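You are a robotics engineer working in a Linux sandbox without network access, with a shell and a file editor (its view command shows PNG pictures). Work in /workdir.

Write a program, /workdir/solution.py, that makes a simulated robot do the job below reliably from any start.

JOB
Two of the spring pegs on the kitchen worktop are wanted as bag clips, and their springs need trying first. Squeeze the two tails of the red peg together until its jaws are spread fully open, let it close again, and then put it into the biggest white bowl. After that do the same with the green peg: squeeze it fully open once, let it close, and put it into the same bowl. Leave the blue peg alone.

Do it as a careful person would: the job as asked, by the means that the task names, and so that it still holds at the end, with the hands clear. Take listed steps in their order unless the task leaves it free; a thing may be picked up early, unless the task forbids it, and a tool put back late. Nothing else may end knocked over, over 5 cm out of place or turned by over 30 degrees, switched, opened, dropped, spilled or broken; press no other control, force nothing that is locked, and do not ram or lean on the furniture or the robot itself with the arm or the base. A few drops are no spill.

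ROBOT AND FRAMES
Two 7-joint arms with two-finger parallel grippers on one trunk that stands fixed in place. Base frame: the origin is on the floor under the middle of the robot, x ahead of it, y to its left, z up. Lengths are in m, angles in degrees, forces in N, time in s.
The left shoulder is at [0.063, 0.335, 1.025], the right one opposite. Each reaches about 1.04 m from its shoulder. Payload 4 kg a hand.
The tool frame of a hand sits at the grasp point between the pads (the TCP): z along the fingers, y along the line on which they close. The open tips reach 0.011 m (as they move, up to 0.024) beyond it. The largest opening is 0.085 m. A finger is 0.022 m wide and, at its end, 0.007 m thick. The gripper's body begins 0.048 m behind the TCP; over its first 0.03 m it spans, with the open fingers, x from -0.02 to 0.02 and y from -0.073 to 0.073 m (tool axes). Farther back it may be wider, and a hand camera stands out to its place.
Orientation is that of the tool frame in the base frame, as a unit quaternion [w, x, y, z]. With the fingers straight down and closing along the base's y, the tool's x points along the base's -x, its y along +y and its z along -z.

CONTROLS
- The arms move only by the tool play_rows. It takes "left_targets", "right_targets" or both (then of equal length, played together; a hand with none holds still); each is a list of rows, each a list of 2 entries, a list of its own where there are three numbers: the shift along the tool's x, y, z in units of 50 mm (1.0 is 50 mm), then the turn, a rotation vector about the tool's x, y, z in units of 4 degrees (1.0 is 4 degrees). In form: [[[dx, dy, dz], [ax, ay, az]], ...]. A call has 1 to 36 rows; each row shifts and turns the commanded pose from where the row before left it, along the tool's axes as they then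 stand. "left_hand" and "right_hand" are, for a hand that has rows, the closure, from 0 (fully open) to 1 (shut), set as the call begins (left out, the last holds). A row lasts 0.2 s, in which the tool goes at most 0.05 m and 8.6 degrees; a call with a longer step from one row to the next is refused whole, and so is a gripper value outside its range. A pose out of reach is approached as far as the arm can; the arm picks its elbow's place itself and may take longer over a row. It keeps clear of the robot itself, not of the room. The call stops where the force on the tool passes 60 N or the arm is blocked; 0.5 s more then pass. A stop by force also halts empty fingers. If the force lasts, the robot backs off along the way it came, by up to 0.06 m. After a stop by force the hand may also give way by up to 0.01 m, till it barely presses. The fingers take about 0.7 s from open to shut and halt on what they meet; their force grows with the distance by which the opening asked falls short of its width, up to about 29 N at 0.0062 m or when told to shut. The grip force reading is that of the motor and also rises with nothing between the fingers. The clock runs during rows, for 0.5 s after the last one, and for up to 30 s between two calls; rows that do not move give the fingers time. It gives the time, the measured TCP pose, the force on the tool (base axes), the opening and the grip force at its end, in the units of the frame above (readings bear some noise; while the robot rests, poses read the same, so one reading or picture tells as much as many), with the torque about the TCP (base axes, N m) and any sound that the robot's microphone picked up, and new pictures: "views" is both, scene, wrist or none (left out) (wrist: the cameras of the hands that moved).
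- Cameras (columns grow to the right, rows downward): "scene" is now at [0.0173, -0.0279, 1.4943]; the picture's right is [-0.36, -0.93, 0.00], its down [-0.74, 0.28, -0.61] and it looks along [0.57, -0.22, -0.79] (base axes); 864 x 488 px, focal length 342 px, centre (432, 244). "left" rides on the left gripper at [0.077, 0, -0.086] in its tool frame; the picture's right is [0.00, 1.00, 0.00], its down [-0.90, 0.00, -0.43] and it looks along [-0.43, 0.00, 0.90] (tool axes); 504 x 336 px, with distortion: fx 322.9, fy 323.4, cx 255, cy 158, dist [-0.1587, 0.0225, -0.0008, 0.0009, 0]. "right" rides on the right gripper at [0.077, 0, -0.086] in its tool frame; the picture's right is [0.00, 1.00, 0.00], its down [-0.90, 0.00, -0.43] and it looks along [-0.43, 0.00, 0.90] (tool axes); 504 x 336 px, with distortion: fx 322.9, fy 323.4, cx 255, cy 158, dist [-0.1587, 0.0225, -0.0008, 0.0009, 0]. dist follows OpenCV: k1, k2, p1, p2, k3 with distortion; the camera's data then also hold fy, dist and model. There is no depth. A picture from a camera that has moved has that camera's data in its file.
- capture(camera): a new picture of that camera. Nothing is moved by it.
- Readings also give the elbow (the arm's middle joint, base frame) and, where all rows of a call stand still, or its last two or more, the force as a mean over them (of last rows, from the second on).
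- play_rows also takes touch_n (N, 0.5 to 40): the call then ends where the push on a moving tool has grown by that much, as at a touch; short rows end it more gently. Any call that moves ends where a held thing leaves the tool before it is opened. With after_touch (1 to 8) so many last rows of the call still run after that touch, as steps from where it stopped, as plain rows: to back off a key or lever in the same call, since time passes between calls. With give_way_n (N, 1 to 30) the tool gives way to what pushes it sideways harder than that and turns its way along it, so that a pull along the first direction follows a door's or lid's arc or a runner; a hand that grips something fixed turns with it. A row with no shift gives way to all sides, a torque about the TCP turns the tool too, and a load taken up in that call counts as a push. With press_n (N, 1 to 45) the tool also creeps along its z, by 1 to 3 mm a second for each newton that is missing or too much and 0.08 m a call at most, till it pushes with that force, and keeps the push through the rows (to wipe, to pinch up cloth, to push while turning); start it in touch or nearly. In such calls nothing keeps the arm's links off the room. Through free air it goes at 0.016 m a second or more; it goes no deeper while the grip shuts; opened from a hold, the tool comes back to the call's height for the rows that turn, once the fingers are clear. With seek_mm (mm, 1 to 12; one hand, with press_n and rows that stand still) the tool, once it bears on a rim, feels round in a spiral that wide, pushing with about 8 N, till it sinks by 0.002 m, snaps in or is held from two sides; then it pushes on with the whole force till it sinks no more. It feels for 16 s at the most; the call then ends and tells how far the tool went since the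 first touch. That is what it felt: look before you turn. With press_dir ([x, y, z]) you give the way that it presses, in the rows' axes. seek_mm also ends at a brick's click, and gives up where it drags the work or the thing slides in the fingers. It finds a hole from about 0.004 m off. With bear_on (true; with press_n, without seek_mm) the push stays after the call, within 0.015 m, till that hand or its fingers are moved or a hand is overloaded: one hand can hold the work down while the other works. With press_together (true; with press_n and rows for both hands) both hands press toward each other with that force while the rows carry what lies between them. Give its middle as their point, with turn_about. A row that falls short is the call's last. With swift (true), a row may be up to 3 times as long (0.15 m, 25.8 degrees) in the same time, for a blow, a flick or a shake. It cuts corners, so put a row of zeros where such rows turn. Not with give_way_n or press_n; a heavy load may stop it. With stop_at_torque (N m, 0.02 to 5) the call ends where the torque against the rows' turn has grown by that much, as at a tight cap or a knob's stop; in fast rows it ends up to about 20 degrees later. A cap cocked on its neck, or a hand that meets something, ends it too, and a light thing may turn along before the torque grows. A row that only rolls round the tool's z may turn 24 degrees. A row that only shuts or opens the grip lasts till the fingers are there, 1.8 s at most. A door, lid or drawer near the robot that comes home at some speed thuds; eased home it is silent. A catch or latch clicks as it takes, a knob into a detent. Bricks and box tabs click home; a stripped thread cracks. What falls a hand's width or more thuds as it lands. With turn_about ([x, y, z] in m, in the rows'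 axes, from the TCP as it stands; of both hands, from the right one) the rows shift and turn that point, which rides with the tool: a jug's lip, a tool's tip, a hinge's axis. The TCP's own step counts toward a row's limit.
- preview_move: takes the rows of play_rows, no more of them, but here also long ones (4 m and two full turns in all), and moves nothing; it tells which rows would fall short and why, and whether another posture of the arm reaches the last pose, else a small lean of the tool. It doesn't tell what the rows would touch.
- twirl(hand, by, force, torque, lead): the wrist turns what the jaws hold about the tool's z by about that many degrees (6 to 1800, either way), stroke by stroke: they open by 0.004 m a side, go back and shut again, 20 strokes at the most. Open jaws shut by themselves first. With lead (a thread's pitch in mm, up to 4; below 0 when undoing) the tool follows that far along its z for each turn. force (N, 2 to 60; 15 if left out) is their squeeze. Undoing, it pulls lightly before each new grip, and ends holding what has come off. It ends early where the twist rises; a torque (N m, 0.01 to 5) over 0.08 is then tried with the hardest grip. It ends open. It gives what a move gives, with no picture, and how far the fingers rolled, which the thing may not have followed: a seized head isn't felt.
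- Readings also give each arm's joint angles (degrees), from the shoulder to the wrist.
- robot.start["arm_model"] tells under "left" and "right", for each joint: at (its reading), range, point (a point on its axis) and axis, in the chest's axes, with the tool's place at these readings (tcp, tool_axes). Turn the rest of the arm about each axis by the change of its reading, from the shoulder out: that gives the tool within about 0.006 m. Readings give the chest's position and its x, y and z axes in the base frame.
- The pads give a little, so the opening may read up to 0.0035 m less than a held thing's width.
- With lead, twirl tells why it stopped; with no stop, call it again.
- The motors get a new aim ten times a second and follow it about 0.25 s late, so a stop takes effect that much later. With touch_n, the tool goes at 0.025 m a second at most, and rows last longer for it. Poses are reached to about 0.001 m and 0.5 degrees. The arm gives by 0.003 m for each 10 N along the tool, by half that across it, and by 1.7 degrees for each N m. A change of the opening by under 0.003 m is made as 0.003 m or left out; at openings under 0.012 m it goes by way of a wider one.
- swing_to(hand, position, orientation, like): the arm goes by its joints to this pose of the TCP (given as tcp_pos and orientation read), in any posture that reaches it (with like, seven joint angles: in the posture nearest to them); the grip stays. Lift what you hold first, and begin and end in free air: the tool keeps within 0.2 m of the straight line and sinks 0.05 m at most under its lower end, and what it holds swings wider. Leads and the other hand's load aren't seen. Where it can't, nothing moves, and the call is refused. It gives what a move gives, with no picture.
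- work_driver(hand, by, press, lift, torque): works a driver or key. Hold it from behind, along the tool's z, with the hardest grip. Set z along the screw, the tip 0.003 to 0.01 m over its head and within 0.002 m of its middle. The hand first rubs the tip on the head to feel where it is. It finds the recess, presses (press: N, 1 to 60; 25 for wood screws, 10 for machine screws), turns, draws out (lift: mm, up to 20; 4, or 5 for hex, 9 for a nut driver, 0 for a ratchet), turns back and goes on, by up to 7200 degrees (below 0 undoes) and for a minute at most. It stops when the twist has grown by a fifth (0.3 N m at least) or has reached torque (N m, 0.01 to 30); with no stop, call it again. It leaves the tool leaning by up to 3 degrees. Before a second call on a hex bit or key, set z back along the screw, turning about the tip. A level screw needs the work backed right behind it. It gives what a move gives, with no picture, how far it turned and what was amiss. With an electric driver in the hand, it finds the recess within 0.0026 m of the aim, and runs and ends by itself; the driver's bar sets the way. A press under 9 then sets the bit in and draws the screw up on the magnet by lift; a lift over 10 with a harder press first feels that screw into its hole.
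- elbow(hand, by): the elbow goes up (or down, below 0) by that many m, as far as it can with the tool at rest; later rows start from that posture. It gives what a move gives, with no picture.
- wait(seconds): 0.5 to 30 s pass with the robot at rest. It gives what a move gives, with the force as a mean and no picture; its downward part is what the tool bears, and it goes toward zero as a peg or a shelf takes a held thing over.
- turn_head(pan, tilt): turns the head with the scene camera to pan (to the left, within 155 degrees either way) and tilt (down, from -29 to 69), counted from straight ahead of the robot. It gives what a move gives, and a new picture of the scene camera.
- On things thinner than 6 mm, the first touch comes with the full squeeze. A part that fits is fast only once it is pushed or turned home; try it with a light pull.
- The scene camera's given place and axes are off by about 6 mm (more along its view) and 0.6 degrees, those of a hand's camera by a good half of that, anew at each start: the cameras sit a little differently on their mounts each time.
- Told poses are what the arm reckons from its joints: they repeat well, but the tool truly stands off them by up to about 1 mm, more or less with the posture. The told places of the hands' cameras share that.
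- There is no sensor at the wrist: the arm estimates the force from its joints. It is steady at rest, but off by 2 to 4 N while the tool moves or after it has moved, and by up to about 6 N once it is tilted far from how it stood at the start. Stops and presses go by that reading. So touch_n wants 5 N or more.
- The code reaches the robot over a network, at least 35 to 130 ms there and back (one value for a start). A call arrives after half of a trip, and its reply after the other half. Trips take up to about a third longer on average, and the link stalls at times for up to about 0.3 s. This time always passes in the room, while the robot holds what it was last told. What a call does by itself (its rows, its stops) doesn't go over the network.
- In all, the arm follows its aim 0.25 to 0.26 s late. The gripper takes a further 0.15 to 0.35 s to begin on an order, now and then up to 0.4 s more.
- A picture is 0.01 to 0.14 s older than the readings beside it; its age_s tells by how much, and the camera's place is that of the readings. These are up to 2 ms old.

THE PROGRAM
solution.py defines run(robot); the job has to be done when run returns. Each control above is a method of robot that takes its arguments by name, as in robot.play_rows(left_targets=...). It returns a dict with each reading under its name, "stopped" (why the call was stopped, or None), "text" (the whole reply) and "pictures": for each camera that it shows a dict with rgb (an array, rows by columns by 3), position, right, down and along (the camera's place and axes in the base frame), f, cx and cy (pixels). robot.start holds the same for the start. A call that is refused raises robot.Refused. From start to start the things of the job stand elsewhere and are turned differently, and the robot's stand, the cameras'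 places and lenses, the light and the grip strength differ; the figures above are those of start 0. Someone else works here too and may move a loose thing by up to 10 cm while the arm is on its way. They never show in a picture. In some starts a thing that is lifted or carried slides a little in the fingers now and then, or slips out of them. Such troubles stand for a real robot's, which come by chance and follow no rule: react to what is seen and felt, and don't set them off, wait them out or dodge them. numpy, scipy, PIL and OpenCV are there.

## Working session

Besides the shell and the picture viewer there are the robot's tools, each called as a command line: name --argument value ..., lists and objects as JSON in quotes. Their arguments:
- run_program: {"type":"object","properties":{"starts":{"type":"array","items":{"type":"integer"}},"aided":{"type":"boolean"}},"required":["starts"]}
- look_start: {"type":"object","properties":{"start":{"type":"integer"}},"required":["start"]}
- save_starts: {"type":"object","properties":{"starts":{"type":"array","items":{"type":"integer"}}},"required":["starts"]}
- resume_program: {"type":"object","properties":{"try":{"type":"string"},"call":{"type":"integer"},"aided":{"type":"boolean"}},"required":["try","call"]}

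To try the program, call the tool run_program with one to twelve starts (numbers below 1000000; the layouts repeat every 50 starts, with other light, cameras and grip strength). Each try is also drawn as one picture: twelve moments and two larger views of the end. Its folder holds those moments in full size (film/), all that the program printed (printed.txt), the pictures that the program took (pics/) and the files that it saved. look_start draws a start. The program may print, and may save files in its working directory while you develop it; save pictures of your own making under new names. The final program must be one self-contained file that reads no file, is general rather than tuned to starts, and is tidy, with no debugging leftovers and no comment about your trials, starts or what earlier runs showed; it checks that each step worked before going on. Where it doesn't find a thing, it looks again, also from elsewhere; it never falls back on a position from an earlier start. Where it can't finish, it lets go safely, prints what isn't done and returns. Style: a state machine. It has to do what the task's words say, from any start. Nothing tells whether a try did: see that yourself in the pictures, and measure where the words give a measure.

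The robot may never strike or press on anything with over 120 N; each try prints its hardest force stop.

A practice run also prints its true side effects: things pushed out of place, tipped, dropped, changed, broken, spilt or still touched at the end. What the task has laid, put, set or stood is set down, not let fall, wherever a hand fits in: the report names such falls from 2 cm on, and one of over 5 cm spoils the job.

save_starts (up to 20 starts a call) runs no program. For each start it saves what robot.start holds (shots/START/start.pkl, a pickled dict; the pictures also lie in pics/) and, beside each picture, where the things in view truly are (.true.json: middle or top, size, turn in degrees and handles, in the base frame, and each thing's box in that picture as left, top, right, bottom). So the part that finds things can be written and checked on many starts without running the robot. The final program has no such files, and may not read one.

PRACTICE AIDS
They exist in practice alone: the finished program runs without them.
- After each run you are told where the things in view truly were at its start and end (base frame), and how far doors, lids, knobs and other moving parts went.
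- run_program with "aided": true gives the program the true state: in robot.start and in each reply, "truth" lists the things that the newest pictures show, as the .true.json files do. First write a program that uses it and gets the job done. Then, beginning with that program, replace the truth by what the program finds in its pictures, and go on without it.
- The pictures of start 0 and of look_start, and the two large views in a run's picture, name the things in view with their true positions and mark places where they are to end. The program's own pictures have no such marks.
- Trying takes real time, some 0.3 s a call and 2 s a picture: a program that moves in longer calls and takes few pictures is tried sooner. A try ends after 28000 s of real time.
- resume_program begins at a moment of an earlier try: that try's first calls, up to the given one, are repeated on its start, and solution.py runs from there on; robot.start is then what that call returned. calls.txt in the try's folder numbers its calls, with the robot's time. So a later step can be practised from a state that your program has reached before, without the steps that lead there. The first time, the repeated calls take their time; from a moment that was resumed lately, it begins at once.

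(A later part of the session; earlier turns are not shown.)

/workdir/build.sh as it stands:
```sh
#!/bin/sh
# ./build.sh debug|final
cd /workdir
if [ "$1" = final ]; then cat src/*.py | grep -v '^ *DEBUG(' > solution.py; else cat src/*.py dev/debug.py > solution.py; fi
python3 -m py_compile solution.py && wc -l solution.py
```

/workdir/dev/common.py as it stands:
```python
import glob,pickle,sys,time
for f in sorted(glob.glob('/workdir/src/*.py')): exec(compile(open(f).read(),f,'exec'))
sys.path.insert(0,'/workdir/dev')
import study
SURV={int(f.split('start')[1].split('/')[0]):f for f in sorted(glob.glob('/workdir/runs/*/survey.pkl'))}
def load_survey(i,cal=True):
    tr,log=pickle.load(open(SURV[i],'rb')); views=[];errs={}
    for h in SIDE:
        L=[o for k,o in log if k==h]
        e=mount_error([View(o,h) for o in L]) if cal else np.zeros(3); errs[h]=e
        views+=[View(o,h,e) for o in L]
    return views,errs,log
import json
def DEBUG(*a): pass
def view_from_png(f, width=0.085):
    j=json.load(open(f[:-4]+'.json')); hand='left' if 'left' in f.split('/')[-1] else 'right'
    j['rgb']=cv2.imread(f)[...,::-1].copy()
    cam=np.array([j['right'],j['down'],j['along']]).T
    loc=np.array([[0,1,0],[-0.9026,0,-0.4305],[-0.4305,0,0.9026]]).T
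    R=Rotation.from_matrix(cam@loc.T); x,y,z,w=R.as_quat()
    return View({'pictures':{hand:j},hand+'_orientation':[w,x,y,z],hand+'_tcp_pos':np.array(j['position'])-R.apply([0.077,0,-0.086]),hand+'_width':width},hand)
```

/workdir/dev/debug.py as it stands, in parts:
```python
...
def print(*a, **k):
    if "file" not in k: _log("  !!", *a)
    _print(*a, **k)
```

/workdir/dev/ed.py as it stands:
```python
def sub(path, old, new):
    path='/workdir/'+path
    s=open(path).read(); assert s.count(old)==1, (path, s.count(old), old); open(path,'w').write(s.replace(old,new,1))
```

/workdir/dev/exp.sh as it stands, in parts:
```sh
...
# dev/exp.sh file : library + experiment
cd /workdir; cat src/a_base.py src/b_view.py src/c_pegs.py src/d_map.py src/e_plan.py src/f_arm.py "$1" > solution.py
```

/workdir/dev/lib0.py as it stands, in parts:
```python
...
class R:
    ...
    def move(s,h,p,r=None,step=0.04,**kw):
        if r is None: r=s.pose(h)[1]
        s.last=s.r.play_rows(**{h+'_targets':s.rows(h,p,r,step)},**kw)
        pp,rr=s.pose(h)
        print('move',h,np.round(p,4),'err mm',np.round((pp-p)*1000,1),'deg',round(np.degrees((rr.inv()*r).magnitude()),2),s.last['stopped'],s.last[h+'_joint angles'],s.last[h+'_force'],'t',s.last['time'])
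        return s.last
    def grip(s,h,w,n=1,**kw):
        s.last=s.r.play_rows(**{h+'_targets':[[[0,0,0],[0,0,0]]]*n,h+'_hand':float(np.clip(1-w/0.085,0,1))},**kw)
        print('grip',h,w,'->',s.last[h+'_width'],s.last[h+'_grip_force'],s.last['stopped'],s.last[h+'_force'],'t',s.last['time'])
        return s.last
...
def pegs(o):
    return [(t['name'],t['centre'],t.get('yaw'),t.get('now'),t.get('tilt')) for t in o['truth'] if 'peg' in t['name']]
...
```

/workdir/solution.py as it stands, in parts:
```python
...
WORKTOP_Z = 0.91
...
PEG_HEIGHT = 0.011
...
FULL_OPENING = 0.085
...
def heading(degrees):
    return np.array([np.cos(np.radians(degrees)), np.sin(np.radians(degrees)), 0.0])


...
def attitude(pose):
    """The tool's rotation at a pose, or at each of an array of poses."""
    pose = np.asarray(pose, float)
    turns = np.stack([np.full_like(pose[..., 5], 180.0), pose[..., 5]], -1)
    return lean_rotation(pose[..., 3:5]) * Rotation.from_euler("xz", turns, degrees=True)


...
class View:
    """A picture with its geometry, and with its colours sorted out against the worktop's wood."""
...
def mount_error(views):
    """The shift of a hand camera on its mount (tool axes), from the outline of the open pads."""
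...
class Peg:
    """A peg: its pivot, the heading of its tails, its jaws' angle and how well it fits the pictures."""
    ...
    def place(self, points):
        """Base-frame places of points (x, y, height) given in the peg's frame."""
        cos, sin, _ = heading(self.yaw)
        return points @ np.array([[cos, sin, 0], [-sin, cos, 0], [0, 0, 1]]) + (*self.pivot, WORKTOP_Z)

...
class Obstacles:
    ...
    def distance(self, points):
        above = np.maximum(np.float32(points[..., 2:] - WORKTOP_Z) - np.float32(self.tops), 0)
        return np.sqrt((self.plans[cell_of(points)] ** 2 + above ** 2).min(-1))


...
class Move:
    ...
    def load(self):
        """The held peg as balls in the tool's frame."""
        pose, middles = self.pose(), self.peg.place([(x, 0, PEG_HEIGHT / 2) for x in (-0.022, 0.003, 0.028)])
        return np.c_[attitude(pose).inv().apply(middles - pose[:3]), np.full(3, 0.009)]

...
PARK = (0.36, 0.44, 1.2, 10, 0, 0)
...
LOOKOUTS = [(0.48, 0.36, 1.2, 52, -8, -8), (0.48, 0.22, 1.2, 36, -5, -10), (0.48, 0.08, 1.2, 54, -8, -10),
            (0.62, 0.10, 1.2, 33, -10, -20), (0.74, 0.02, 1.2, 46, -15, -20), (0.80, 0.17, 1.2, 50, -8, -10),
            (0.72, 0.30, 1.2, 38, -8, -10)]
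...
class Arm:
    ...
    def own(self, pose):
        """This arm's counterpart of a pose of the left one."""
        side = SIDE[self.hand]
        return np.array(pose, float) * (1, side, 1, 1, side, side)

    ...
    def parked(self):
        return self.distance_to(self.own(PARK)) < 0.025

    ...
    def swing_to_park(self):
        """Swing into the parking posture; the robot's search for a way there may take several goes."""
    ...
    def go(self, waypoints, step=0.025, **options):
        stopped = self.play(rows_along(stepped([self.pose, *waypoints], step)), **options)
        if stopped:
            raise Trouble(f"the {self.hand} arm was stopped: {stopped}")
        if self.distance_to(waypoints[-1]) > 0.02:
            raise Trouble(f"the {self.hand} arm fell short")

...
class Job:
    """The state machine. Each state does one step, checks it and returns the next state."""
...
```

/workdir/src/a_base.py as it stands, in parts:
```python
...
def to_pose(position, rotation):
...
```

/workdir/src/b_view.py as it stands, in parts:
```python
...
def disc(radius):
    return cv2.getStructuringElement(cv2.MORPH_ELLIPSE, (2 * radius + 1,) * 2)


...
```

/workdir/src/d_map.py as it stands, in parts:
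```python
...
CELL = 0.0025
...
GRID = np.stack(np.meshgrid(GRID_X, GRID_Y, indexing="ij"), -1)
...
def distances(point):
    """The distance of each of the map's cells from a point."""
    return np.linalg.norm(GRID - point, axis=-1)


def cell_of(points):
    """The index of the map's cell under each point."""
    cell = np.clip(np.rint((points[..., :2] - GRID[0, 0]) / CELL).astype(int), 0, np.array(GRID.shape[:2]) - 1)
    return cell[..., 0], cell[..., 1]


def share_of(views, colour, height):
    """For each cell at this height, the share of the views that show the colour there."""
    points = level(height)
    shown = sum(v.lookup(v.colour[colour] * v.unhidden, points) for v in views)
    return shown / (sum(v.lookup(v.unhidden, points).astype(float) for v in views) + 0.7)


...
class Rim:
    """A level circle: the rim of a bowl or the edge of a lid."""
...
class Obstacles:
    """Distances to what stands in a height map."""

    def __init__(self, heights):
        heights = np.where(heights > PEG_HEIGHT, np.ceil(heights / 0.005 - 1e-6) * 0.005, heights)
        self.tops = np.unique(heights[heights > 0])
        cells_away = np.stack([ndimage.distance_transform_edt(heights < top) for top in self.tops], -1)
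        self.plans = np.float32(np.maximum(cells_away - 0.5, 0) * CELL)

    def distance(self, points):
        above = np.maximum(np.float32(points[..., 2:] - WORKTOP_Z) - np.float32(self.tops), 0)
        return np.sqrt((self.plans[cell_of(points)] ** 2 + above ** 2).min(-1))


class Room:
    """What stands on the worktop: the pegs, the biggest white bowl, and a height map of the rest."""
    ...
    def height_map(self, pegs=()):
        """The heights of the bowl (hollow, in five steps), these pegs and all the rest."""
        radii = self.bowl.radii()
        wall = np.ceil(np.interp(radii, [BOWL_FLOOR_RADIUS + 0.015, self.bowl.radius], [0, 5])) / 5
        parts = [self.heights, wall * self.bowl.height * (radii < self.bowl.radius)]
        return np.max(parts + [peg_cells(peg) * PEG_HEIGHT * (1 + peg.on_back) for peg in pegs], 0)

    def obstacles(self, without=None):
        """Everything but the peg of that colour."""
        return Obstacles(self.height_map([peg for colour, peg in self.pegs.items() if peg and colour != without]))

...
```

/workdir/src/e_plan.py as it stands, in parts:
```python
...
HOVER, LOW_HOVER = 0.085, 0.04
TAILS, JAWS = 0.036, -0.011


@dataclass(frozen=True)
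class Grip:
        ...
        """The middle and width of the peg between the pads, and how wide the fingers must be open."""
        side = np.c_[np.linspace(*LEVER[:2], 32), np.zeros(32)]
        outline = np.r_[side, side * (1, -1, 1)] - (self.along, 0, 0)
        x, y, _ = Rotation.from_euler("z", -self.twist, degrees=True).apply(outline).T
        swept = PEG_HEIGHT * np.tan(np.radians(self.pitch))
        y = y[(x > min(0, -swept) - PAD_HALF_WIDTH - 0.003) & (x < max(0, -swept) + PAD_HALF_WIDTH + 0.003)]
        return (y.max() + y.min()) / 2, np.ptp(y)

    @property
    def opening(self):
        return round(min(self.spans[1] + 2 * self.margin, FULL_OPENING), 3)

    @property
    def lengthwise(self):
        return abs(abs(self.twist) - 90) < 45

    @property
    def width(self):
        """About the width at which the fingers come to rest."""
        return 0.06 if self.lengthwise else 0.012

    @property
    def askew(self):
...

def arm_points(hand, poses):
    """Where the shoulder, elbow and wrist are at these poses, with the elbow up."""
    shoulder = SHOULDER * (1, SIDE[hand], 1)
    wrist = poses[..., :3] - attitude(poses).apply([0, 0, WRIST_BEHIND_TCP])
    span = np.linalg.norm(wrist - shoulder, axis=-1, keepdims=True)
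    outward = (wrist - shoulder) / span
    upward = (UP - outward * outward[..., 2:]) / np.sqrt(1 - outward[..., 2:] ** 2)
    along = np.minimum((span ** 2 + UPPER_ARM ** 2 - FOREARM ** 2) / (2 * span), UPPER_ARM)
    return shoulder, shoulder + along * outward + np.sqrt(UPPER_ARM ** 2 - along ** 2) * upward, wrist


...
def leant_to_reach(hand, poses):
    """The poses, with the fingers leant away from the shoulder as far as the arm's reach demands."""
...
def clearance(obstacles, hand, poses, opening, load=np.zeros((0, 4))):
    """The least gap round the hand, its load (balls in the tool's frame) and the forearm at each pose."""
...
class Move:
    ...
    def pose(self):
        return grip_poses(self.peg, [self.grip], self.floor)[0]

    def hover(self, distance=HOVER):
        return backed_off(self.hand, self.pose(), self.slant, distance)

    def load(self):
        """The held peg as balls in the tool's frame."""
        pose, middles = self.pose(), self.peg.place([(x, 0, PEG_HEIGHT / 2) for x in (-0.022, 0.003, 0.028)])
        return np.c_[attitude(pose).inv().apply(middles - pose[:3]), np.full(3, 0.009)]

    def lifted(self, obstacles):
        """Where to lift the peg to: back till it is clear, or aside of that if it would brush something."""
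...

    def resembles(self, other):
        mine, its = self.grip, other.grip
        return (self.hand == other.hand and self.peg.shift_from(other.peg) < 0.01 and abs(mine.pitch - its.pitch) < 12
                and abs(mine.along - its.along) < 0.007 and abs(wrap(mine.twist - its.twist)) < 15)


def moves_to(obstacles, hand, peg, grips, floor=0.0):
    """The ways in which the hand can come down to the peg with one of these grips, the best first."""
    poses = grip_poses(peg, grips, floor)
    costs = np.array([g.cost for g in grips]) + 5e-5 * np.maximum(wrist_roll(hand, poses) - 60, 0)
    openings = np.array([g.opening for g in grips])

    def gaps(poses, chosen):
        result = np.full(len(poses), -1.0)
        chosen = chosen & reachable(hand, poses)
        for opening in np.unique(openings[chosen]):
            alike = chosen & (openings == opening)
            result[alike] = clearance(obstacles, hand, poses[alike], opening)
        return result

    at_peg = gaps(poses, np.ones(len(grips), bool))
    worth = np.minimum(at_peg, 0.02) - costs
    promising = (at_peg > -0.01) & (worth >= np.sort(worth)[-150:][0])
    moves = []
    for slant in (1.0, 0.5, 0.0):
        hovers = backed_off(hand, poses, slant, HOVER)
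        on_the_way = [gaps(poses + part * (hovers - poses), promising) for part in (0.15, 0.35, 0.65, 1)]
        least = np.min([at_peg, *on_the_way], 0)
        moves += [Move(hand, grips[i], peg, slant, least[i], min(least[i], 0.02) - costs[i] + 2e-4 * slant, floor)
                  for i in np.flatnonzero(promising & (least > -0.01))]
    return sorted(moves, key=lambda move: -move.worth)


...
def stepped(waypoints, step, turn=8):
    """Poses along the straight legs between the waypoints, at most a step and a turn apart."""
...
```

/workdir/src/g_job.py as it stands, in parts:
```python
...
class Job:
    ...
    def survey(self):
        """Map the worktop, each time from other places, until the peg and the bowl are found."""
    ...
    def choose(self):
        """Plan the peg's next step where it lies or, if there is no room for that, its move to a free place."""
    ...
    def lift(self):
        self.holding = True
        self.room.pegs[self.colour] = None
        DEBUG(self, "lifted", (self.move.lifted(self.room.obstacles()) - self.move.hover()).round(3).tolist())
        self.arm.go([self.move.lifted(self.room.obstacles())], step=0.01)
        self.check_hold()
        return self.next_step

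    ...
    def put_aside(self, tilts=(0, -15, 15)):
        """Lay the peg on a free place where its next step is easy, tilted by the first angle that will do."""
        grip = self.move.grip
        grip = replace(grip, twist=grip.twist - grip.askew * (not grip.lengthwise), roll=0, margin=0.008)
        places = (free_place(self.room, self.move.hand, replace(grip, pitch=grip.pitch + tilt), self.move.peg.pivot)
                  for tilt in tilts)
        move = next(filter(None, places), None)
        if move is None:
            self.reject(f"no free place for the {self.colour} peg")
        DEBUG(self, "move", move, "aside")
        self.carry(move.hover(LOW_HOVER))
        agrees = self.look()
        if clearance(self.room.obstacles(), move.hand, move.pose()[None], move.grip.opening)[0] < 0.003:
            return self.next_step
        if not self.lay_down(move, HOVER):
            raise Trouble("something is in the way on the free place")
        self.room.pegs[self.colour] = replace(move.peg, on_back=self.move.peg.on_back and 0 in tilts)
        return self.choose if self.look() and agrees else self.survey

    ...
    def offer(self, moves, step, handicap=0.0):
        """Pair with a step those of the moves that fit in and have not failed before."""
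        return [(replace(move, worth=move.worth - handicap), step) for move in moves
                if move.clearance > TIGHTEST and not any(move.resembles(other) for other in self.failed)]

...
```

resume_program --try "043_start42" --call 72

```text
start 42: the program ran to its end; ended at 152 s after 2 calls; force stops 0; side effects: dip dish tipped; dip dish was pushed out of place; dip dish is still touched; picture: runs/049_start42/film.png
truly, at the start (base frame, m): first peg lever middle [0.527, 0.106, 0.915], turned to -0.0 degrees (shut 0.0, open 24.0); clothes peg middle [0.527, 0.117, 0.915], turned 6.0 degrees; noodle bowl middle [0.596, -0.223, 0.946], turned -165.0 degrees; fifth peg lever middle [0.614, 0.052, 0.915], turned to -0.0 degrees (shut 0.0, open 24.0); clothes peg middle [0.603, 0.051, 0.915], turned 103.0 degrees; dipping dish middle [0.58, 0.2, 0.927], turned 180.0 degrees; fourth peg lever middle [0.541, -0.025, 0.915], turned to -0.0 degrees (shut 0.0, open 24.0); dipping sauce bottle lid middle [0.7, 0.2, 1.073], turned -90.0 degrees; clothes peg middle [0.539, -0.036, 0.915], turned 180.0 degrees; dish sponge middle [0.545, 0.35, 0.925]; dipping sauce bottle middle [0.7, 0.2, 0.994], turned -90.0 degrees
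truly, at the end (base frame, m): first peg lever middle [0.57, 0.138, 0.915], turned to -0.0 degrees (shut 0.0, open 24.0); clothes peg middle [0.579, 0.144, 0.916], turned -45.0 degrees; noodle bowl middle [0.596, -0.223, 0.946], turned -165.0 degrees; fifth peg lever middle [0.614, 0.052, 0.915], turned to -0.0 degrees (shut 0.0, open 24.0); clothes peg middle [0.603, 0.051, 0.915], turned 103.0 degrees; dipping dish middle [0.58, 0.197, 0.936], turned -180.0 degrees; dipping sauce bottle middle [0.7, 0.2, 0.994], turned -90.0 degrees; fourth peg lever middle [0.541, -0.025, 0.915], turned to -0.0 degrees (shut 0.0, open 24.0); clothes peg middle [0.539, -0.036, 0.915], turned 180.0 degrees; dish sponge middle [0.545, 0.35, 0.925]; steamer switch middle [0.777, -0.01, 0.945], slid to -0.0 (shut 0.0, open 0.002); greasy plate middle [0.9, 0.26, 0.92], turned 178.0 degrees; electric steamer middle [0.887, -0.01, 0.953], turned -90.0 degrees; steamer tier middle [0.89, -0.01, 1.033], turned -90.0 degrees; mango cube middle [0.612, -0.413, 0.925], turned -171.0 degrees; mango cube middle [0.613, -0.448, 0.925], turned -176.0 degrees
truly, parts that move: first peg lever turns from 0 (shut) to 24 (open) degrees: -0 at the start, -0 to 24 on the way, -0 at the end; fifth peg lever turns from 0 (shut) to 24 (open) degrees: -0 at the start, -0 to -0 on the way, -0 at the end; fourth peg lever turns from 0 (shut) to 24 (open) degrees: -0 at the start, -0 to -0 on the way, -0 at the end; steamer switch slides from 0 (shut) to 2 (open) mm: -0 at the start, -0 to -0 on the way, -0 at the end
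[0.5676, 0.1555, 0.9456] [0.0, 0.908, -0.419, 0.002] [-3.0, 0.6, -0.7] 0.023 None
```

```bash
cd /workdir && ./build.sh final; d=$(ls -d runs/049_*); ls $d/pics/*.png | tail -5; python3 - <<'E'
import cv2,glob,numpy as np
fs=sorted(glob.glob('/workdir/runs/049_*/pics/*.png'))
L=[cv2.imread(f) for f in fs if 'left' in f.split('/')[-1]][-2:]
S=cv2.imread([f for f in fs if 'scene' in f][-1])[188:300,348:516]
cv2.imwrite('/workdir/dev/m6.png',cv2.resize(np.hstack(L+[cv2.resize(S,(504,336),interpolation=cv2.INTER_CUBIC)]),None,fx=.8,fy=.8))
E
```

```text
1386 solution.py
runs/049_start42/pics/096_left.png
runs/049_start42/pics/097_scene.png
```

View /workdir/dev/m6.png

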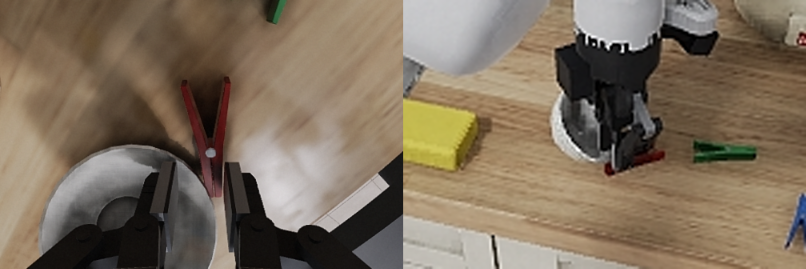

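```bash
cd /workdir && sed -n 56,66p runs/043_start42/calls.txt | tr '\n' ';'; cat > dev/x_surv.py <<'E'

import pickle
def run(robot):
    job = Job(robot)
    log = []
    for arm in job.arms.values():
        if not arm.parked():
            arm.swing_to_park()
    for arm in job.arms.values():
        for lookout in LOOKOUTS:
            arm.go([arm.own(lookout)], step=0.04, opening=FULL_OPENING, views="wrist")
            log.append((arm.hand, arm.reply))
        arm.go([arm.own(PARK)], step=0.04)
    pickle.dump((None, log), open("survey.pkl", "wb"))
E
cat dev/final_043.py dev/x_surv.py > solution.py; grep -n preview runs/043_start42/calls.txt | head -6
```

```text
56 117.2 s play_rows;57 119.3 s play_rows;58 120.7 s play_rows;59 122.3 s play_rows;60 124.3 s play_rows;61 125.8 s play_rows;62 127.8 s play_rows;63 129.2 s play_rows;64 131.9 s play_rows;65 138.0 s preview_move;66 141.2 s play_rows;19:19 49.5 s preview_move
34:34 74.6 s preview_move
37:37 79.5 s preview_move
46:46 96.4 s preview_move
65:65 138.0 s preview_move
76:76 154.9 s preview_move
```

resume_program --try "043_start42" --call 64

```text
start 42: the program ran to its end; ended at 165 s after 16 calls; force stops 0; side effects: none; picture: runs/050_start42/film.png
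truly, at the start (base frame, m): first peg lever middle [0.527, 0.106, 0.915], turned to -0.0 degrees (shut 0.0, open 24.0); clothes peg middle [0.527, 0.117, 0.915], turned 6.0 degrees; noodle bowl middle [0.596, -0.223, 0.946], turned -165.0 degrees; fifth peg lever middle [0.614, 0.052, 0.915], turned to -0.0 degrees (shut 0.0, open 24.0); clothes peg middle [0.603, 0.051, 0.915], turned 103.0 degrees; dipping dish middle [0.58, 0.2, 0.927], turned 180.0 degrees; fourth peg lever middle [0.541, -0.025, 0.915], turned to -0.0 degrees (shut 0.0, open 24.0); dipping sauce bottle lid middle [0.7, 0.2, 1.073], turned -90.0 degrees; clothes peg middle [0.539, -0.036, 0.915], turned 180.0 degrees; dish sponge middle [0.545, 0.35, 0.925]; dipping sauce bottle middle [0.7, 0.2, 0.994], turned -90.0 degrees
truly, at the end (base frame, m): first peg lever middle [0.572, 0.142, 0.915], turned to -0.0 degrees (shut 0.0, open 24.0); clothes peg middle [0.581, 0.147, 0.916], turned -49.0 degrees; noodle bowl middle [0.596, -0.223, 0.946], turned -165.0 degrees; fifth peg lever middle [0.614, 0.052, 0.915], turned to -0.0 degrees (shut 0.0, open 24.0); clothes peg middle [0.603, 0.051, 0.915], turned 103.0 degrees; dish sponge middle [0.545, 0.35, 0.925]; green scouring sponge middle [0.545, 0.53, 0.922]; mango cube middle [0.613, -0.448, 0.925], turned -176.0 degrees; mango cube middle [0.612, -0.413, 0.925], turned -171.0 degrees; mango plate middle [0.63, -0.43, 0.919], turned 171.0 degrees; mango cube middle [0.649, -0.449, 0.925], turned 180.0 degrees; mango cube middle [0.65, -0.412, 0.925], turned -169.0 degrees; dipping dish middle [0.58, 0.2, 0.927], turned 180.0 degrees; dipping sauce bottle lid middle [0.7, 0.2, 1.073], turned -90.0 degrees
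truly, parts that move: first peg lever turns from 0 (shut) to 24 (open) degrees: -0 at the start, -0 to 24 on the way, -0 at the end; fifth peg lever turns from 0 (shut) to 24 (open) degrees: -0 at the start, -0 to -0 on the way, -0 at the end; fourth peg lever turns from 0 (shut) to 24 (open) degrees: -0 at the start, -0 to -0 on the way, -0 at the end; steamer switch slides from 0 (shut) to 2 (open) mm: -0 at the start, -0 to -0 on the way, -0 at the end; blender speed dial turns from 0 (shut) to 120 (open) degrees: 0 at the start, 0 to 0 on the way, 0 at the end; blender drive turns from 0 (shut) to 180 (open) degrees: -0 at the start, -0 to -0 on the way, -0 at the end
```

```bash
cd /workdir && ./build.sh final; cat > dev/t24.py <<'E'
exec(open('/workdir/dev/common.py').read())
views,errs,log=load_survey(42)
def DEBUG(r,w,*a):
    for x in a[2]: print('vessel',x.centre.round(3),round(x.radius,3),round(x.height,3),round(x.fit,2))
room=Room(views); print(room.pegs['red'])
h=np.uint8(np.clip(room.height_map([p for p in room.pegs.values() if p])/0.08,0,1)*255)
s=np.uint8(np.clip(share_of(views,'white',0.033),0,1)*255)
a=cv2.cvtColor(np.hstack([h[::-1,::-1],s[::-1,::-1]]),cv2.COLOR_GRAY2BGR)
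b=cv2.resize(views[1].rgb[...,::-1],(432,a.shape[0]))
cv2.imwrite('dev/m7.png',np.hstack([a,b]))
E
python3 dev/t24.py
```

```text
1386 solution.py
vessel [ 0.595 -0.224] 0.086 0.069 0.91
vessel [0.771 0.38 ] 0.059 0.048 0.46
vessel [0.58 0.2 ] 0.043 0.031 0.97
vessel [ 0.801 -0.232] 0.042 0.083 0.63
Peg(pivot=array([0.57653579, 0.14428118]), yaw=np.float64(-50.219772694702954), on_back=False, spread=np.float64(0.0), fit=np.float64(5.283319605721368))
```

View /workdir/dev/m7.png

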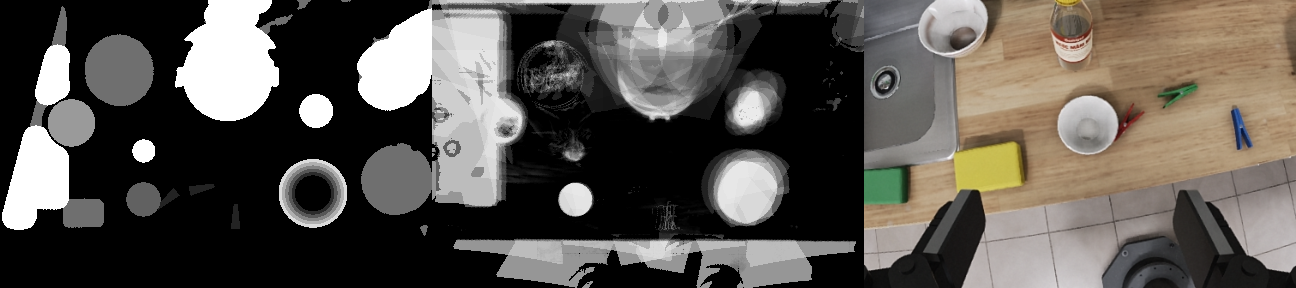

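```bash
cd /workdir && cat > dev/t25.py <<'E'
exec(open('/workdir/dev/common.py').read())
views,errs,log=load_survey(42)
room=Room(views)
bad=to_pose(np.array([0.5676,0.1555,0.935]),Rotation.from_quat([0.908,-0.419,0.002,0]))
print('clearance of the bad pose',clearance(room.obstacles('red'),'left',bad[None],0.023))
class R: start=log[0][1]
def pick(room):
    j=Job(R); j.room=room; j.squeezed={'red'}; j.choose(); m=j.move
    print(j.next_step.__name__,m.hand,m.grip,m.grip.opening,round(m.clearance,4),m.pose().round(4))
pick(room)
orig=find_white_vessels
find_white_vessels=lambda v,w:[r for r in orig(v,w) if np.linalg.norm(r.centre-(0.58,0.2))>0.02]
print('without the dish as a vessel:'); pick(Room(views))
find_white_vessels=orig
fr=find_rim
def find_rim(views,colour,radius,height,where,free=2):
    r=fr(views,colour,radius,height,where,free)
    if colour=='white':
        inner, outer = np.pad(disc(round(radius / CELL)), 5), disc(round(radius / CELL) + 5)
        kernel = inner / inner.sum() - 0.5 * (outer > inner) / (outer > inner).sum()
        m = cv2.filter2D(share_of(views, colour, height), -1, kernel) * where; pk=[]
        for _ in range(3):
            c=GRID[np.unravel_index(m.argmax(), m.shape)]; pk.append((c.round(2).tolist(),round(float(m.max()),3))); m=m*(distances(c)>0.08)
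        print('  size',radius,height,pk,'->',r.centre.round(3),round(r.radius,3),round(r.height,3),round(r.fit,2))
    return r
Room(views)
E
python3 dev/t25.py; python3 - <<'E'
import glob,ast,re
n=0;miss=[]
for f in sorted(glob.glob('/workdir/runs/0[2-4]*/log.txt')):
    for l in open(f):
        if l.startswith('  tops'):
            t=ast.literal_eval(l[7:l.index(' mount')]); b=t[1][0]; n+=1
            def near(dx,dy): return any(abs(c[0]-b[0]-dx)<.03 and abs(c[1]-b[1]-dy)<.03 for c,_ in t[2:])
            m=[k for k,d in dict(dish=(-.12,0),cup=(.1,-.43),rice=(.07,.178)).items() if not near(*d)]
            if m: miss.append((f[14:-8],m))
import collections
print(n,collections.Counter(k for _,m in miss for k in m)); print([x for x in miss if x[1]!=['rice']])
E
```

```text
clearance of the bad pose [-0.005]
put_aside left Grip(along=-0.011, twist=0.0, pitch=0, roll=0, margin=0.004) 0.023 -0.005 [  0.5695   0.1527   0.9348  -0.      -0.     -50.2198]
without the dish as a vessel:
put_aside right Grip(along=0.0035, twist=105.0, pitch=10, roll=0, margin=0.006) 0.076 0.0023 [ 0.5785  0.1397  0.931   5.7671  8.1695 54.7802]
  size 0.085 0.07 [([0.6, -0.23], 0.806), ([0.94, 0.43], 0.471), ([0.76, 0.4], 0.469)] -> [ 0.595 -0.224] 0.086 0.069 0.91
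  size 0.042 0.033 [([0.58, 0.2], 0.83), ([0.81, -0.24], 0.6), ([0.45, -0.01], 0.524)] -> [0.58 0.2 ] 0.043 0.031 0.97
  size 0.042 0.085 [([0.8, -0.23], 0.738), ([0.45, 0.0], 0.523), ([1.07, -0.25], 0.483)] -> [ 0.801 -0.232] 0.042 0.083 0.63
  size 0.06 0.055 [([0.77, 0.38], 0.544), ([0.98, 0.43], 0.482), ([0.61, 0.43], 0.459)] -> [0.771 0.38 ] 0.059 0.048 0.46
173 Counter({'rice': 2})
[]
```

```bash
cd /workdir && cp solution.py dev/before_signed.py && python3 - <<'E'
exec(open('/workdir/dev/ed.py').read())
sub('src/d_map.py','''    """Distances to what stands in a height map."""''','''    """Distances to what stands in a height map; below 0 inside it."""''')
sub('src/d_map.py','''        cells_away = np.stack([ndimage.distance_transform_edt(heights < top) for top in self.tops], -1)
        self.plans = np.float32(np.maximum(cells_away - 0.5, 0) * CELL)
''','''        depth = ndimage.distance_transform_edt
        cells_away = np.stack([depth(heights < top) - depth(heights >= top) for top in self.tops], -1)
        self.plans = np.float32((cells_away - 0.5 * np.sign(cells_away)) * CELL)
''')
sub('src/d_map.py','''        above = np.maximum(np.float32(points[..., 2:] - WORKTOP_Z) - np.float32(self.tops), 0)
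        return np.sqrt((self.plans[cell_of(points)] ** 2 + above ** 2).min(-1))
''','''        beside, above = self.plans[cell_of(points)], np.float32(points[..., 2:] - WORKTOP_Z) - np.float32(self.tops)
        outside = np.sqrt((np.maximum(beside, 0) ** 2 + np.maximum(above, 0) ** 2).min(-1))
        return outside + np.minimum(np.maximum(beside, above).min(-1), 0)
''')
sub('src/g_job.py','''        """Pair with a step those of the moves that fit in and have not failed before."""
        return [(replace(move, worth=move.worth - handicap), step) for move in moves
                if move.clearance''','''        """Pair with a step those of the moves that fit in and have not failed before; a graze costs threefold."""
        return [(replace(move, worth=move.worth - handicap + 2 * min(move.clearance, 0)), step) for move in moves
                if move.clearance''')
E
./build.sh final; cat > dev/t26.py <<'E'
import glob,pickle,types,sys,numpy as np,cv2,re
from multiprocessing import Pool
cv2.setNumThreads(1)
def mod(f,n):
    m=types.ModuleType(n); sys.modules[n]=m; exec(open(f).read(),m.__dict__); return m
M=[mod('/workdir/dev/before_signed.py','a'),mod('/workdir/solution.py','b')]
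def pick(m,room,reply,colour,squeezed):
    class R: start=reply
    j=m.Job(R); j.room=room; j.delivered={'red'} if colour=='green' else set(); j.squeezed={colour} if squeezed else set()
    try: j.choose()
    except m.Trouble: return 'none'
    v=j.move; g=v.grip
    return f"{j.next_step.__name__[:9]} {v.hand[0]} a{g.along*1e3:.0f} t{g.twist:.0f} p{g.pitch} r{g.roll} cl{v.clearance*1e3:.1f}"
def one(f):
    reply,hand,e,colour,pegs,bowl,h,w=pickle.load(open(f,'rb')); out=[]
    for c in ('red','green'):
      for sq in (0,1):
        if not pegs[c]: continue
        r=[]
        for m in M:
            room=m.Room.__new__(m.Room); room.pegs={k:p and m.Peg(**p) for k,p in pegs.items()}; room.bowl=m.Rim(**bowl)
            if c=='green': room.pegs['red']=None
            room.heights=np.float64(h).round(4); room.worktop=np.unpackbits(w)[:h.size].reshape(h.shape)>0
            r.append(pick(m,room,reply,c,sq))
        if r[0]!=r[1] or 'cl-' in r[1] or r[1]=='none': out.append(f"{f[14:-11]} {c} sq{sq}: {r[0]} => {r[1]}")
    return out
log=pickle.load(open('/workdir/runs/050_start42/survey.pkl','rb'))[1]
for m in M:
    vs=[]
    for hd in m.SIDE:
        L=[o for k,o in log if k==hd]; e=m.mount_error([m.View(o,hd) for o in L]); vs+=[m.View(o,hd,e) for o in L]
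    print('42:',pick(m,m.Room(vs),log[0][1],'red',1))
by={}
for d in sorted(glob.glob('/workdir/runs/0[2-4]*')):
    l=sorted(glob.glob(d+'/look*.pkl'))
    if l and '3030' not in d: by[int(d.split('start')[1])%50]=l[0]
print(len(by))
with Pool() as P:
    for o in P.map(one,list(by.values())):
        for l in o: print(l)
E
timeout 570 python3 dev/t26.py
```

```text
1388 solution.py
42: put_aside l a-11 t0 p0 r0 cl-5.0
42: put_aside l a32 t-20 p0 r0 cl20.5
40
048_start455 red sq0: squeeze l a25 t150 p50 r0 cl-1.7 => squeeze l a25 t150 p50 r0 cl-1.7
048_start455 red sq1: put_aside l a25 t150 p50 r0 cl-1.7 => put_aside l a25 t150 p50 r0 cl-1.7
042_start2030 green sq0: put_aside l a33 t-180 p30 r0 cl-5.6 => none
042_start2030 green sq1: put_aside l a33 t-180 p30 r0 cl-5.6 => none
```

```bash
cd /workdir && ./build.sh debug && cat >> solution.py <<'E'

def run(robot):
    job = Job(robot)
    job.squeezed = {"red"}
    job.get_ready = job.survey
    job.run()
E
```

```text
1444 solution.py
```

resume_program --try "043_start42" --call 64

```text
start 42: the program ran to its end; ended at 328 s after 106 calls; force stops 0; side effects: none; picture: runs/051_start42/film.png
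truly, at the start (base frame, m): first peg lever middle [0.527, 0.106, 0.915], turned to -0.0 degrees (shut 0.0, open 24.0); clothes peg middle [0.527, 0.117, 0.915], turned 6.0 degrees; noodle bowl middle [0.596, -0.223, 0.946], turned -165.0 degrees; fifth peg lever middle [0.614, 0.052, 0.915], turned to -0.0 degrees (shut 0.0, open 24.0); clothes peg middle [0.603, 0.051, 0.915], turned 103.0 degrees; dipping dish middle [0.58, 0.2, 0.927], turned 180.0 degrees; fourth peg lever middle [0.541, -0.025, 0.915], turned to -0.0 degrees (shut 0.0, open 24.0); dipping sauce bottle lid middle [0.7, 0.2, 1.073], turned -90.0 degrees; clothes peg middle [0.539, -0.036, 0.915], turned 180.0 degrees; dish sponge middle [0.545, 0.35, 0.925]; dipping sauce bottle middle [0.7, 0.2, 0.994], turned -90.0 degrees
truly, at the end (base frame, m): clothes peg middle [0.595, -0.229, 0.919], turned 179.0 degrees; noodle bowl middle [0.596, -0.223, 0.946], turned -165.0 degrees; fifth peg lever middle [0.592, -0.227, 0.93], turned to -0.0 degrees (shut 0.0, open 24.0); clothes peg middle [0.6, -0.22, 0.93], turned -39.0 degrees; dish sponge middle [0.545, 0.35, 0.925]; green scouring sponge middle [0.545, 0.53, 0.922]; mango cube middle [0.612, -0.413, 0.925], turned -171.0 degrees; mango cube middle [0.613, -0.448, 0.925], turned -176.0 degrees; mango plate middle [0.63, -0.43, 0.919], turned 171.0 degrees; mango cube middle [0.649, -0.449, 0.925], turned 180.0 degrees; mango cube middle [0.65, -0.412, 0.925], turned -169.0 degrees; dipping dish middle [0.594, 0.215, 0.927], turned -162.0 degrees; dipping sauce bottle lid middle [0.7, 0.2, 1.073], turned -90.0 degrees
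truly, parts that move: first peg lever turns from 0 (shut) to 24 (open) degrees: -0 at the start, -0 to 24 on the way, -0 at the end; fifth peg lever turns from 0 (shut) to 24 (open) degrees: -0 at the start, -0 to 24 on the way, -0 at the end; fourth peg lever turns from 0 (shut) to 24 (open) degrees: -0 at the start, -0 to -0 on the way, -0 at the end; steamer switch slides from 0 (shut) to 2 (open) mm: -0 at the start, -0 to -0 on the way, -0 at the end; blender speed dial turns from 0 (shut) to 120 (open) degrees: 0 at the start, 0 to 0 on the way, 0 at the end; blender drive turns from 0 (shut) to 180 (open) degrees: -0 at the start, -0 to -0 on the way, -0 at the end
```

```bash
cd /workdir && ./build.sh final && cp solution.py dev/final_052.py; grep -c DEBUG solution.py; awk 'length>120' solution.py | wc -l; python3 dev/brief.py runs/051_* | sed 's/ d[0-9] b([^)]*)//g' | cut -c1-220
```

```text
1388 solution.py
0
0
=== runs/051_start42 
[132s SURVEY] 
 put_aside l a32 t-20 p0 r0 cl20.5 @0.58,0.15,-50 g9.6 lifted [0.0, -0.03, 0.0, 0.0, 0.0, 0.0] aside l a32 t0 p0 r0 cl19.9 @0.65,-0.05,-160 d1 
 put_in_bowl r a-11 t-180 p5 r0 cl26.7 @0.65,-0.05,-160 g14.4 lifted [0.004, 0.001, -0.045, 0.0, 0.0, 0.0] down r a-11 t-180 p5 r0 cl8.4 d0 
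 squeeze l a36 t-180 p0 r0 cl34.4 @0.61,0.05,104 SQ(9.0,23.4,v0.91) 
 put_in_bowl r a-11 t0 p0 r0 cl33.8 @0.61,0.05,103 g14.1 lifted [0.0, 0.0, -0.045, -1.908, -1.278, 0.0] down r a-11 t0 p0 r0 cl9.0 d8!
```

```bash
cd /workdir && cp solution.py dev/before_signed.py && python3 - <<'E'
exec(open('/workdir/dev/ed.py').read())
sub('src/e_plan.py','''    @property
    def across(self):''','''    @property
    def turn(self):
        """How far the closing fingers turn the peg."""
        return 0.0 if self.lengthwise else self.askew

    @property
    def across(self):''')
sub('src/e_plan.py','''def arm_points(hand, poses):''','''def held_balls(peg, grips):
    """The middles of three balls that stand for the peg, once each of the grips has closed on it."""
    return peg.place([[(g.along, 0, PEG_HEIGHT / 2) + (x - g.along) * heading(g.turn) for x in (-0.022, 0.003, 0.028)]
                      for g in grips])


def arm_points(hand, poses):''')
sub('src/e_plan.py','TAILS, JAWS = 0.036, -0.011\n','TAILS, JAWS = 0.036, -0.011\nPEG_BALL = 0.009\n')
sub('src/e_plan.py','''    openings = np.array([g.opening for g in grips])
''','''    costs += np.maximum(PEG_BALL - obstacles.distance(held_balls(peg, grips)).min(1), 0)
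    openings = np.array([g.opening for g in grips])
''')
s=open('src/e_plan.py').read()
a=s.index('        pose, middles = self.pose(), self.peg.place'); b=s.index('    def resembles')
s=s[:a]+'''        pose, middles = self.pose(), held_balls(self.peg, [self.grip])[0]
        return np.c_[attitude(pose).inv().apply(middles - pose[:3]), np.full(3, PEG_BALL)]

    def way_up(self, obstacles):
        """Waypoints that lift the peg clear: straight back, aslant, or first sideways from under a rim."""
        def merit(way):
            poses = stepped([self.pose(), *way], 0.008)
            empty = clearance(obstacles, self.hand, poses, self.grip.opening)
            loaded = np.minimum(clearance(obstacles, self.hand, poses, self.grip.opening, self.load()), 0.002)
            risen = poses[:, 2] > poses[0, 2] + 0.006
            return min(empty.min(), self.clearance, 0.005) + (loaded.min() + loaded[risen].min()) / 2

        low = self.hover(LOW_HOVER)
        clear = clearance(obstacles, self.hand, low[None], self.grip.opening, self.load())[0] > 0.015
        top = low if clear else self.hover()
        shifts = [np.r_[0.03 * heading(way), 0, 0, 0] for way in range(0, 360, 45)]
        ways = [[top]] + [[top + shift] for shift in shifts] + [(self.hover(0.004), top) + shift for shift in shifts]
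        return max((leant_to_reach(self.hand, way) for way in ways), key=merit)

'''+s[b:]
s=s.replace('''ways = [[top]] + [[top + shift] for shift in shifts] + [(self.hover(0.004), top) + shift for shift in shifts]''',
'''ways = [[top]] + [np.add(way, shift) for way in ([top], [self.hover(0.004), top]) for shift in shifts]''')
open('src/e_plan.py','w').write(s)
sub('src/g_job.py','''        DEBUG(self, "lifted", (self.move.lifted(self.room.obstacles()) - self.move.hover()).round(3).tolist())
        self.arm.go([self.move.lifted(self.room.obstacles())], step=0.01)''','''        DEBUG(self, "lifted", np.int32(1e3 * (self.move.way_up(self.room.obstacles()) - self.move.pose())[:, :3]).ravel().tolist())
        self.arm.go(self.move.way_up(self.room.obstacles()), step=0.01)''')
sub('src/g_job.py','twist=grip.twist - grip.askew * (not grip.lengthwise),','twist=grip.twist - grip.turn,')
sub('dev/t26.py','''cl{v.clearance*1e3:.1f}"''','''cl{v.clearance*1e3:.1f}"+(str(np.rint(1e3*((v.way_up(room.obstacles(colour)) if hasattr(v,'way_up') else v.lifted(room.obstacles(colour))[None])-v.pose())[:,:3]).astype(int).tolist()) if j.next_step!=j.squeeze or g.askew else '')''')
E
./build.sh final; time timeout 570 python3 dev/t26.py
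```

```text
1404 solution.py
42: put_aside l a32 t-20 p0 r0 cl20.5[[-21, -21, 85]]
42: put_aside l a32 t10 p-20 r0 cl10.7[[1, -40, 80]]
40
048_start455 red sq0: squeeze l a25 t150 p50 r0 cl-1.7[[-64, 14, 55]] => squeeze l a25 t150 p50 r0 cl-1.7[[-64, 44, 55]]
048_start455 red sq1: put_aside l a25 t150 p50 r0 cl-1.7[[-64, 14, 55]] => put_aside l a25 t150 p50 r0 cl-1.7[[-64, 44, 55]]
042_start2030 green sq0: none => none
042_start2030 green sq1: none => none
042_start2131 red sq0: put_aside l a-11 t20 p30 r0 cl10.5[[0, 0, 85]] => put_aside l a-11 t20 p30 r0 cl10.5[[0, 0, 40]]
042_start2131 red sq1: put_aside l a-11 t20 p30 r0 cl10.5[[0, 0, 85]] => put_aside l a-11 t20 p30 r0 cl10.5[[0, 0, 40]]
034_start35 green sq0: put_aside l a-11 t170 p0 r6 cl17.2[[-5, -7, 85]] => put_aside l a-11 t-180 p0 r0 cl10.6[[0, 0, 85]]
real	2m59.577s
user	5m30.880s
sys	0m3.419s
```

```bash
cd /workdir && ./build.sh debug && cat >> solution.py <<'E'

def run(robot):
    job = Job(robot)
    job.squeezed = {"red"}
    job.get_ready = job.survey
    job.run()
E
```

```text
1460 solution.py
```

resume_program --try "043_start42" --call 64

```text
start 42: the program ran to its end; ended at 330 s after 106 calls; force stops 0; side effects: none; picture: runs/052_start42/film.png
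truly, at the start (base frame, m): first peg lever middle [0.527, 0.106, 0.915], turned to -0.0 degrees (shut 0.0, open 24.0); clothes peg middle [0.527, 0.117, 0.915], turned 6.0 degrees; noodle bowl middle [0.596, -0.223, 0.946], turned -165.0 degrees; fifth peg lever middle [0.614, 0.052, 0.915], turned to -0.0 degrees (shut 0.0, open 24.0); clothes peg middle [0.603, 0.051, 0.915], turned 103.0 degrees; dipping dish middle [0.58, 0.2, 0.927], turned 180.0 degrees; fourth peg lever middle [0.541, -0.025, 0.915], turned to -0.0 degrees (shut 0.0, open 24.0); dipping sauce bottle lid middle [0.7, 0.2, 1.073], turned -90.0 degrees; clothes peg middle [0.539, -0.036, 0.915], turned 180.0 degrees; dish sponge middle [0.545, 0.35, 0.925]; dipping sauce bottle middle [0.7, 0.2, 0.994], turned -90.0 degrees
truly, at the end (base frame, m): first peg lever middle [0.6, -0.225, 0.919], turned to -0.0 degrees (shut 0.0, open 24.0); clothes peg middle [0.59, -0.222, 0.919], turned 81.0 degrees; noodle bowl middle [0.596, -0.223, 0.946], turned -165.0 degrees; fifth peg lever middle [0.596, -0.229, 0.93], turned to -0.0 degrees (shut 0.0, open 24.0); clothes peg middle [0.594, -0.219, 0.93], turned 22.0 degrees; dish sponge middle [0.545, 0.35, 0.925]; green scouring sponge middle [0.545, 0.53, 0.922]; mango cube middle [0.613, -0.448, 0.925], turned -176.0 degrees; mango cube middle [0.612, -0.413, 0.925], turned -171.0 degrees; mango plate middle [0.63, -0.43, 0.919], turned 171.0 degrees; mango cube middle [0.649, -0.449, 0.925], turned 180.0 degrees; mango cube middle [0.65, -0.412, 0.925], turned -169.0 degrees; dipping dish middle [0.58, 0.2, 0.927], turned 180.0 degrees; dipping sauce bottle lid middle [0.7, 0.2, 1.073], turned -90.0 degrees
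truly, parts that move: first peg lever turns from 0 (shut) to 24 (open) degrees: -0 at the start, -0 to 24 on the way, -0 at the end; fifth peg lever turns from 0 (shut) to 24 (open) degrees: -0 at the start, -0 to 24 on the way, -0 at the end; fourth peg lever turns from 0 (shut) to 24 (open) degrees: -0 at the start, -0 to -0 on the way, -0 at the end; steamer switch slides from 0 (shut) to 2 (open) mm: -0 at the start, -0 to -0 on the way, -0 at the end; blender speed dial turns from 0 (shut) to 120 (open) degrees: 0 at the start, 0 to 0 on the way, 0 at the end; blender drive turns from 0 (shut) to 180 (open) degrees: -0 at the start, -0 to -0 on the way, -0 at the end
```

```bash
cd /workdir && ./build.sh debug
```

```text
1460 solution.py
```

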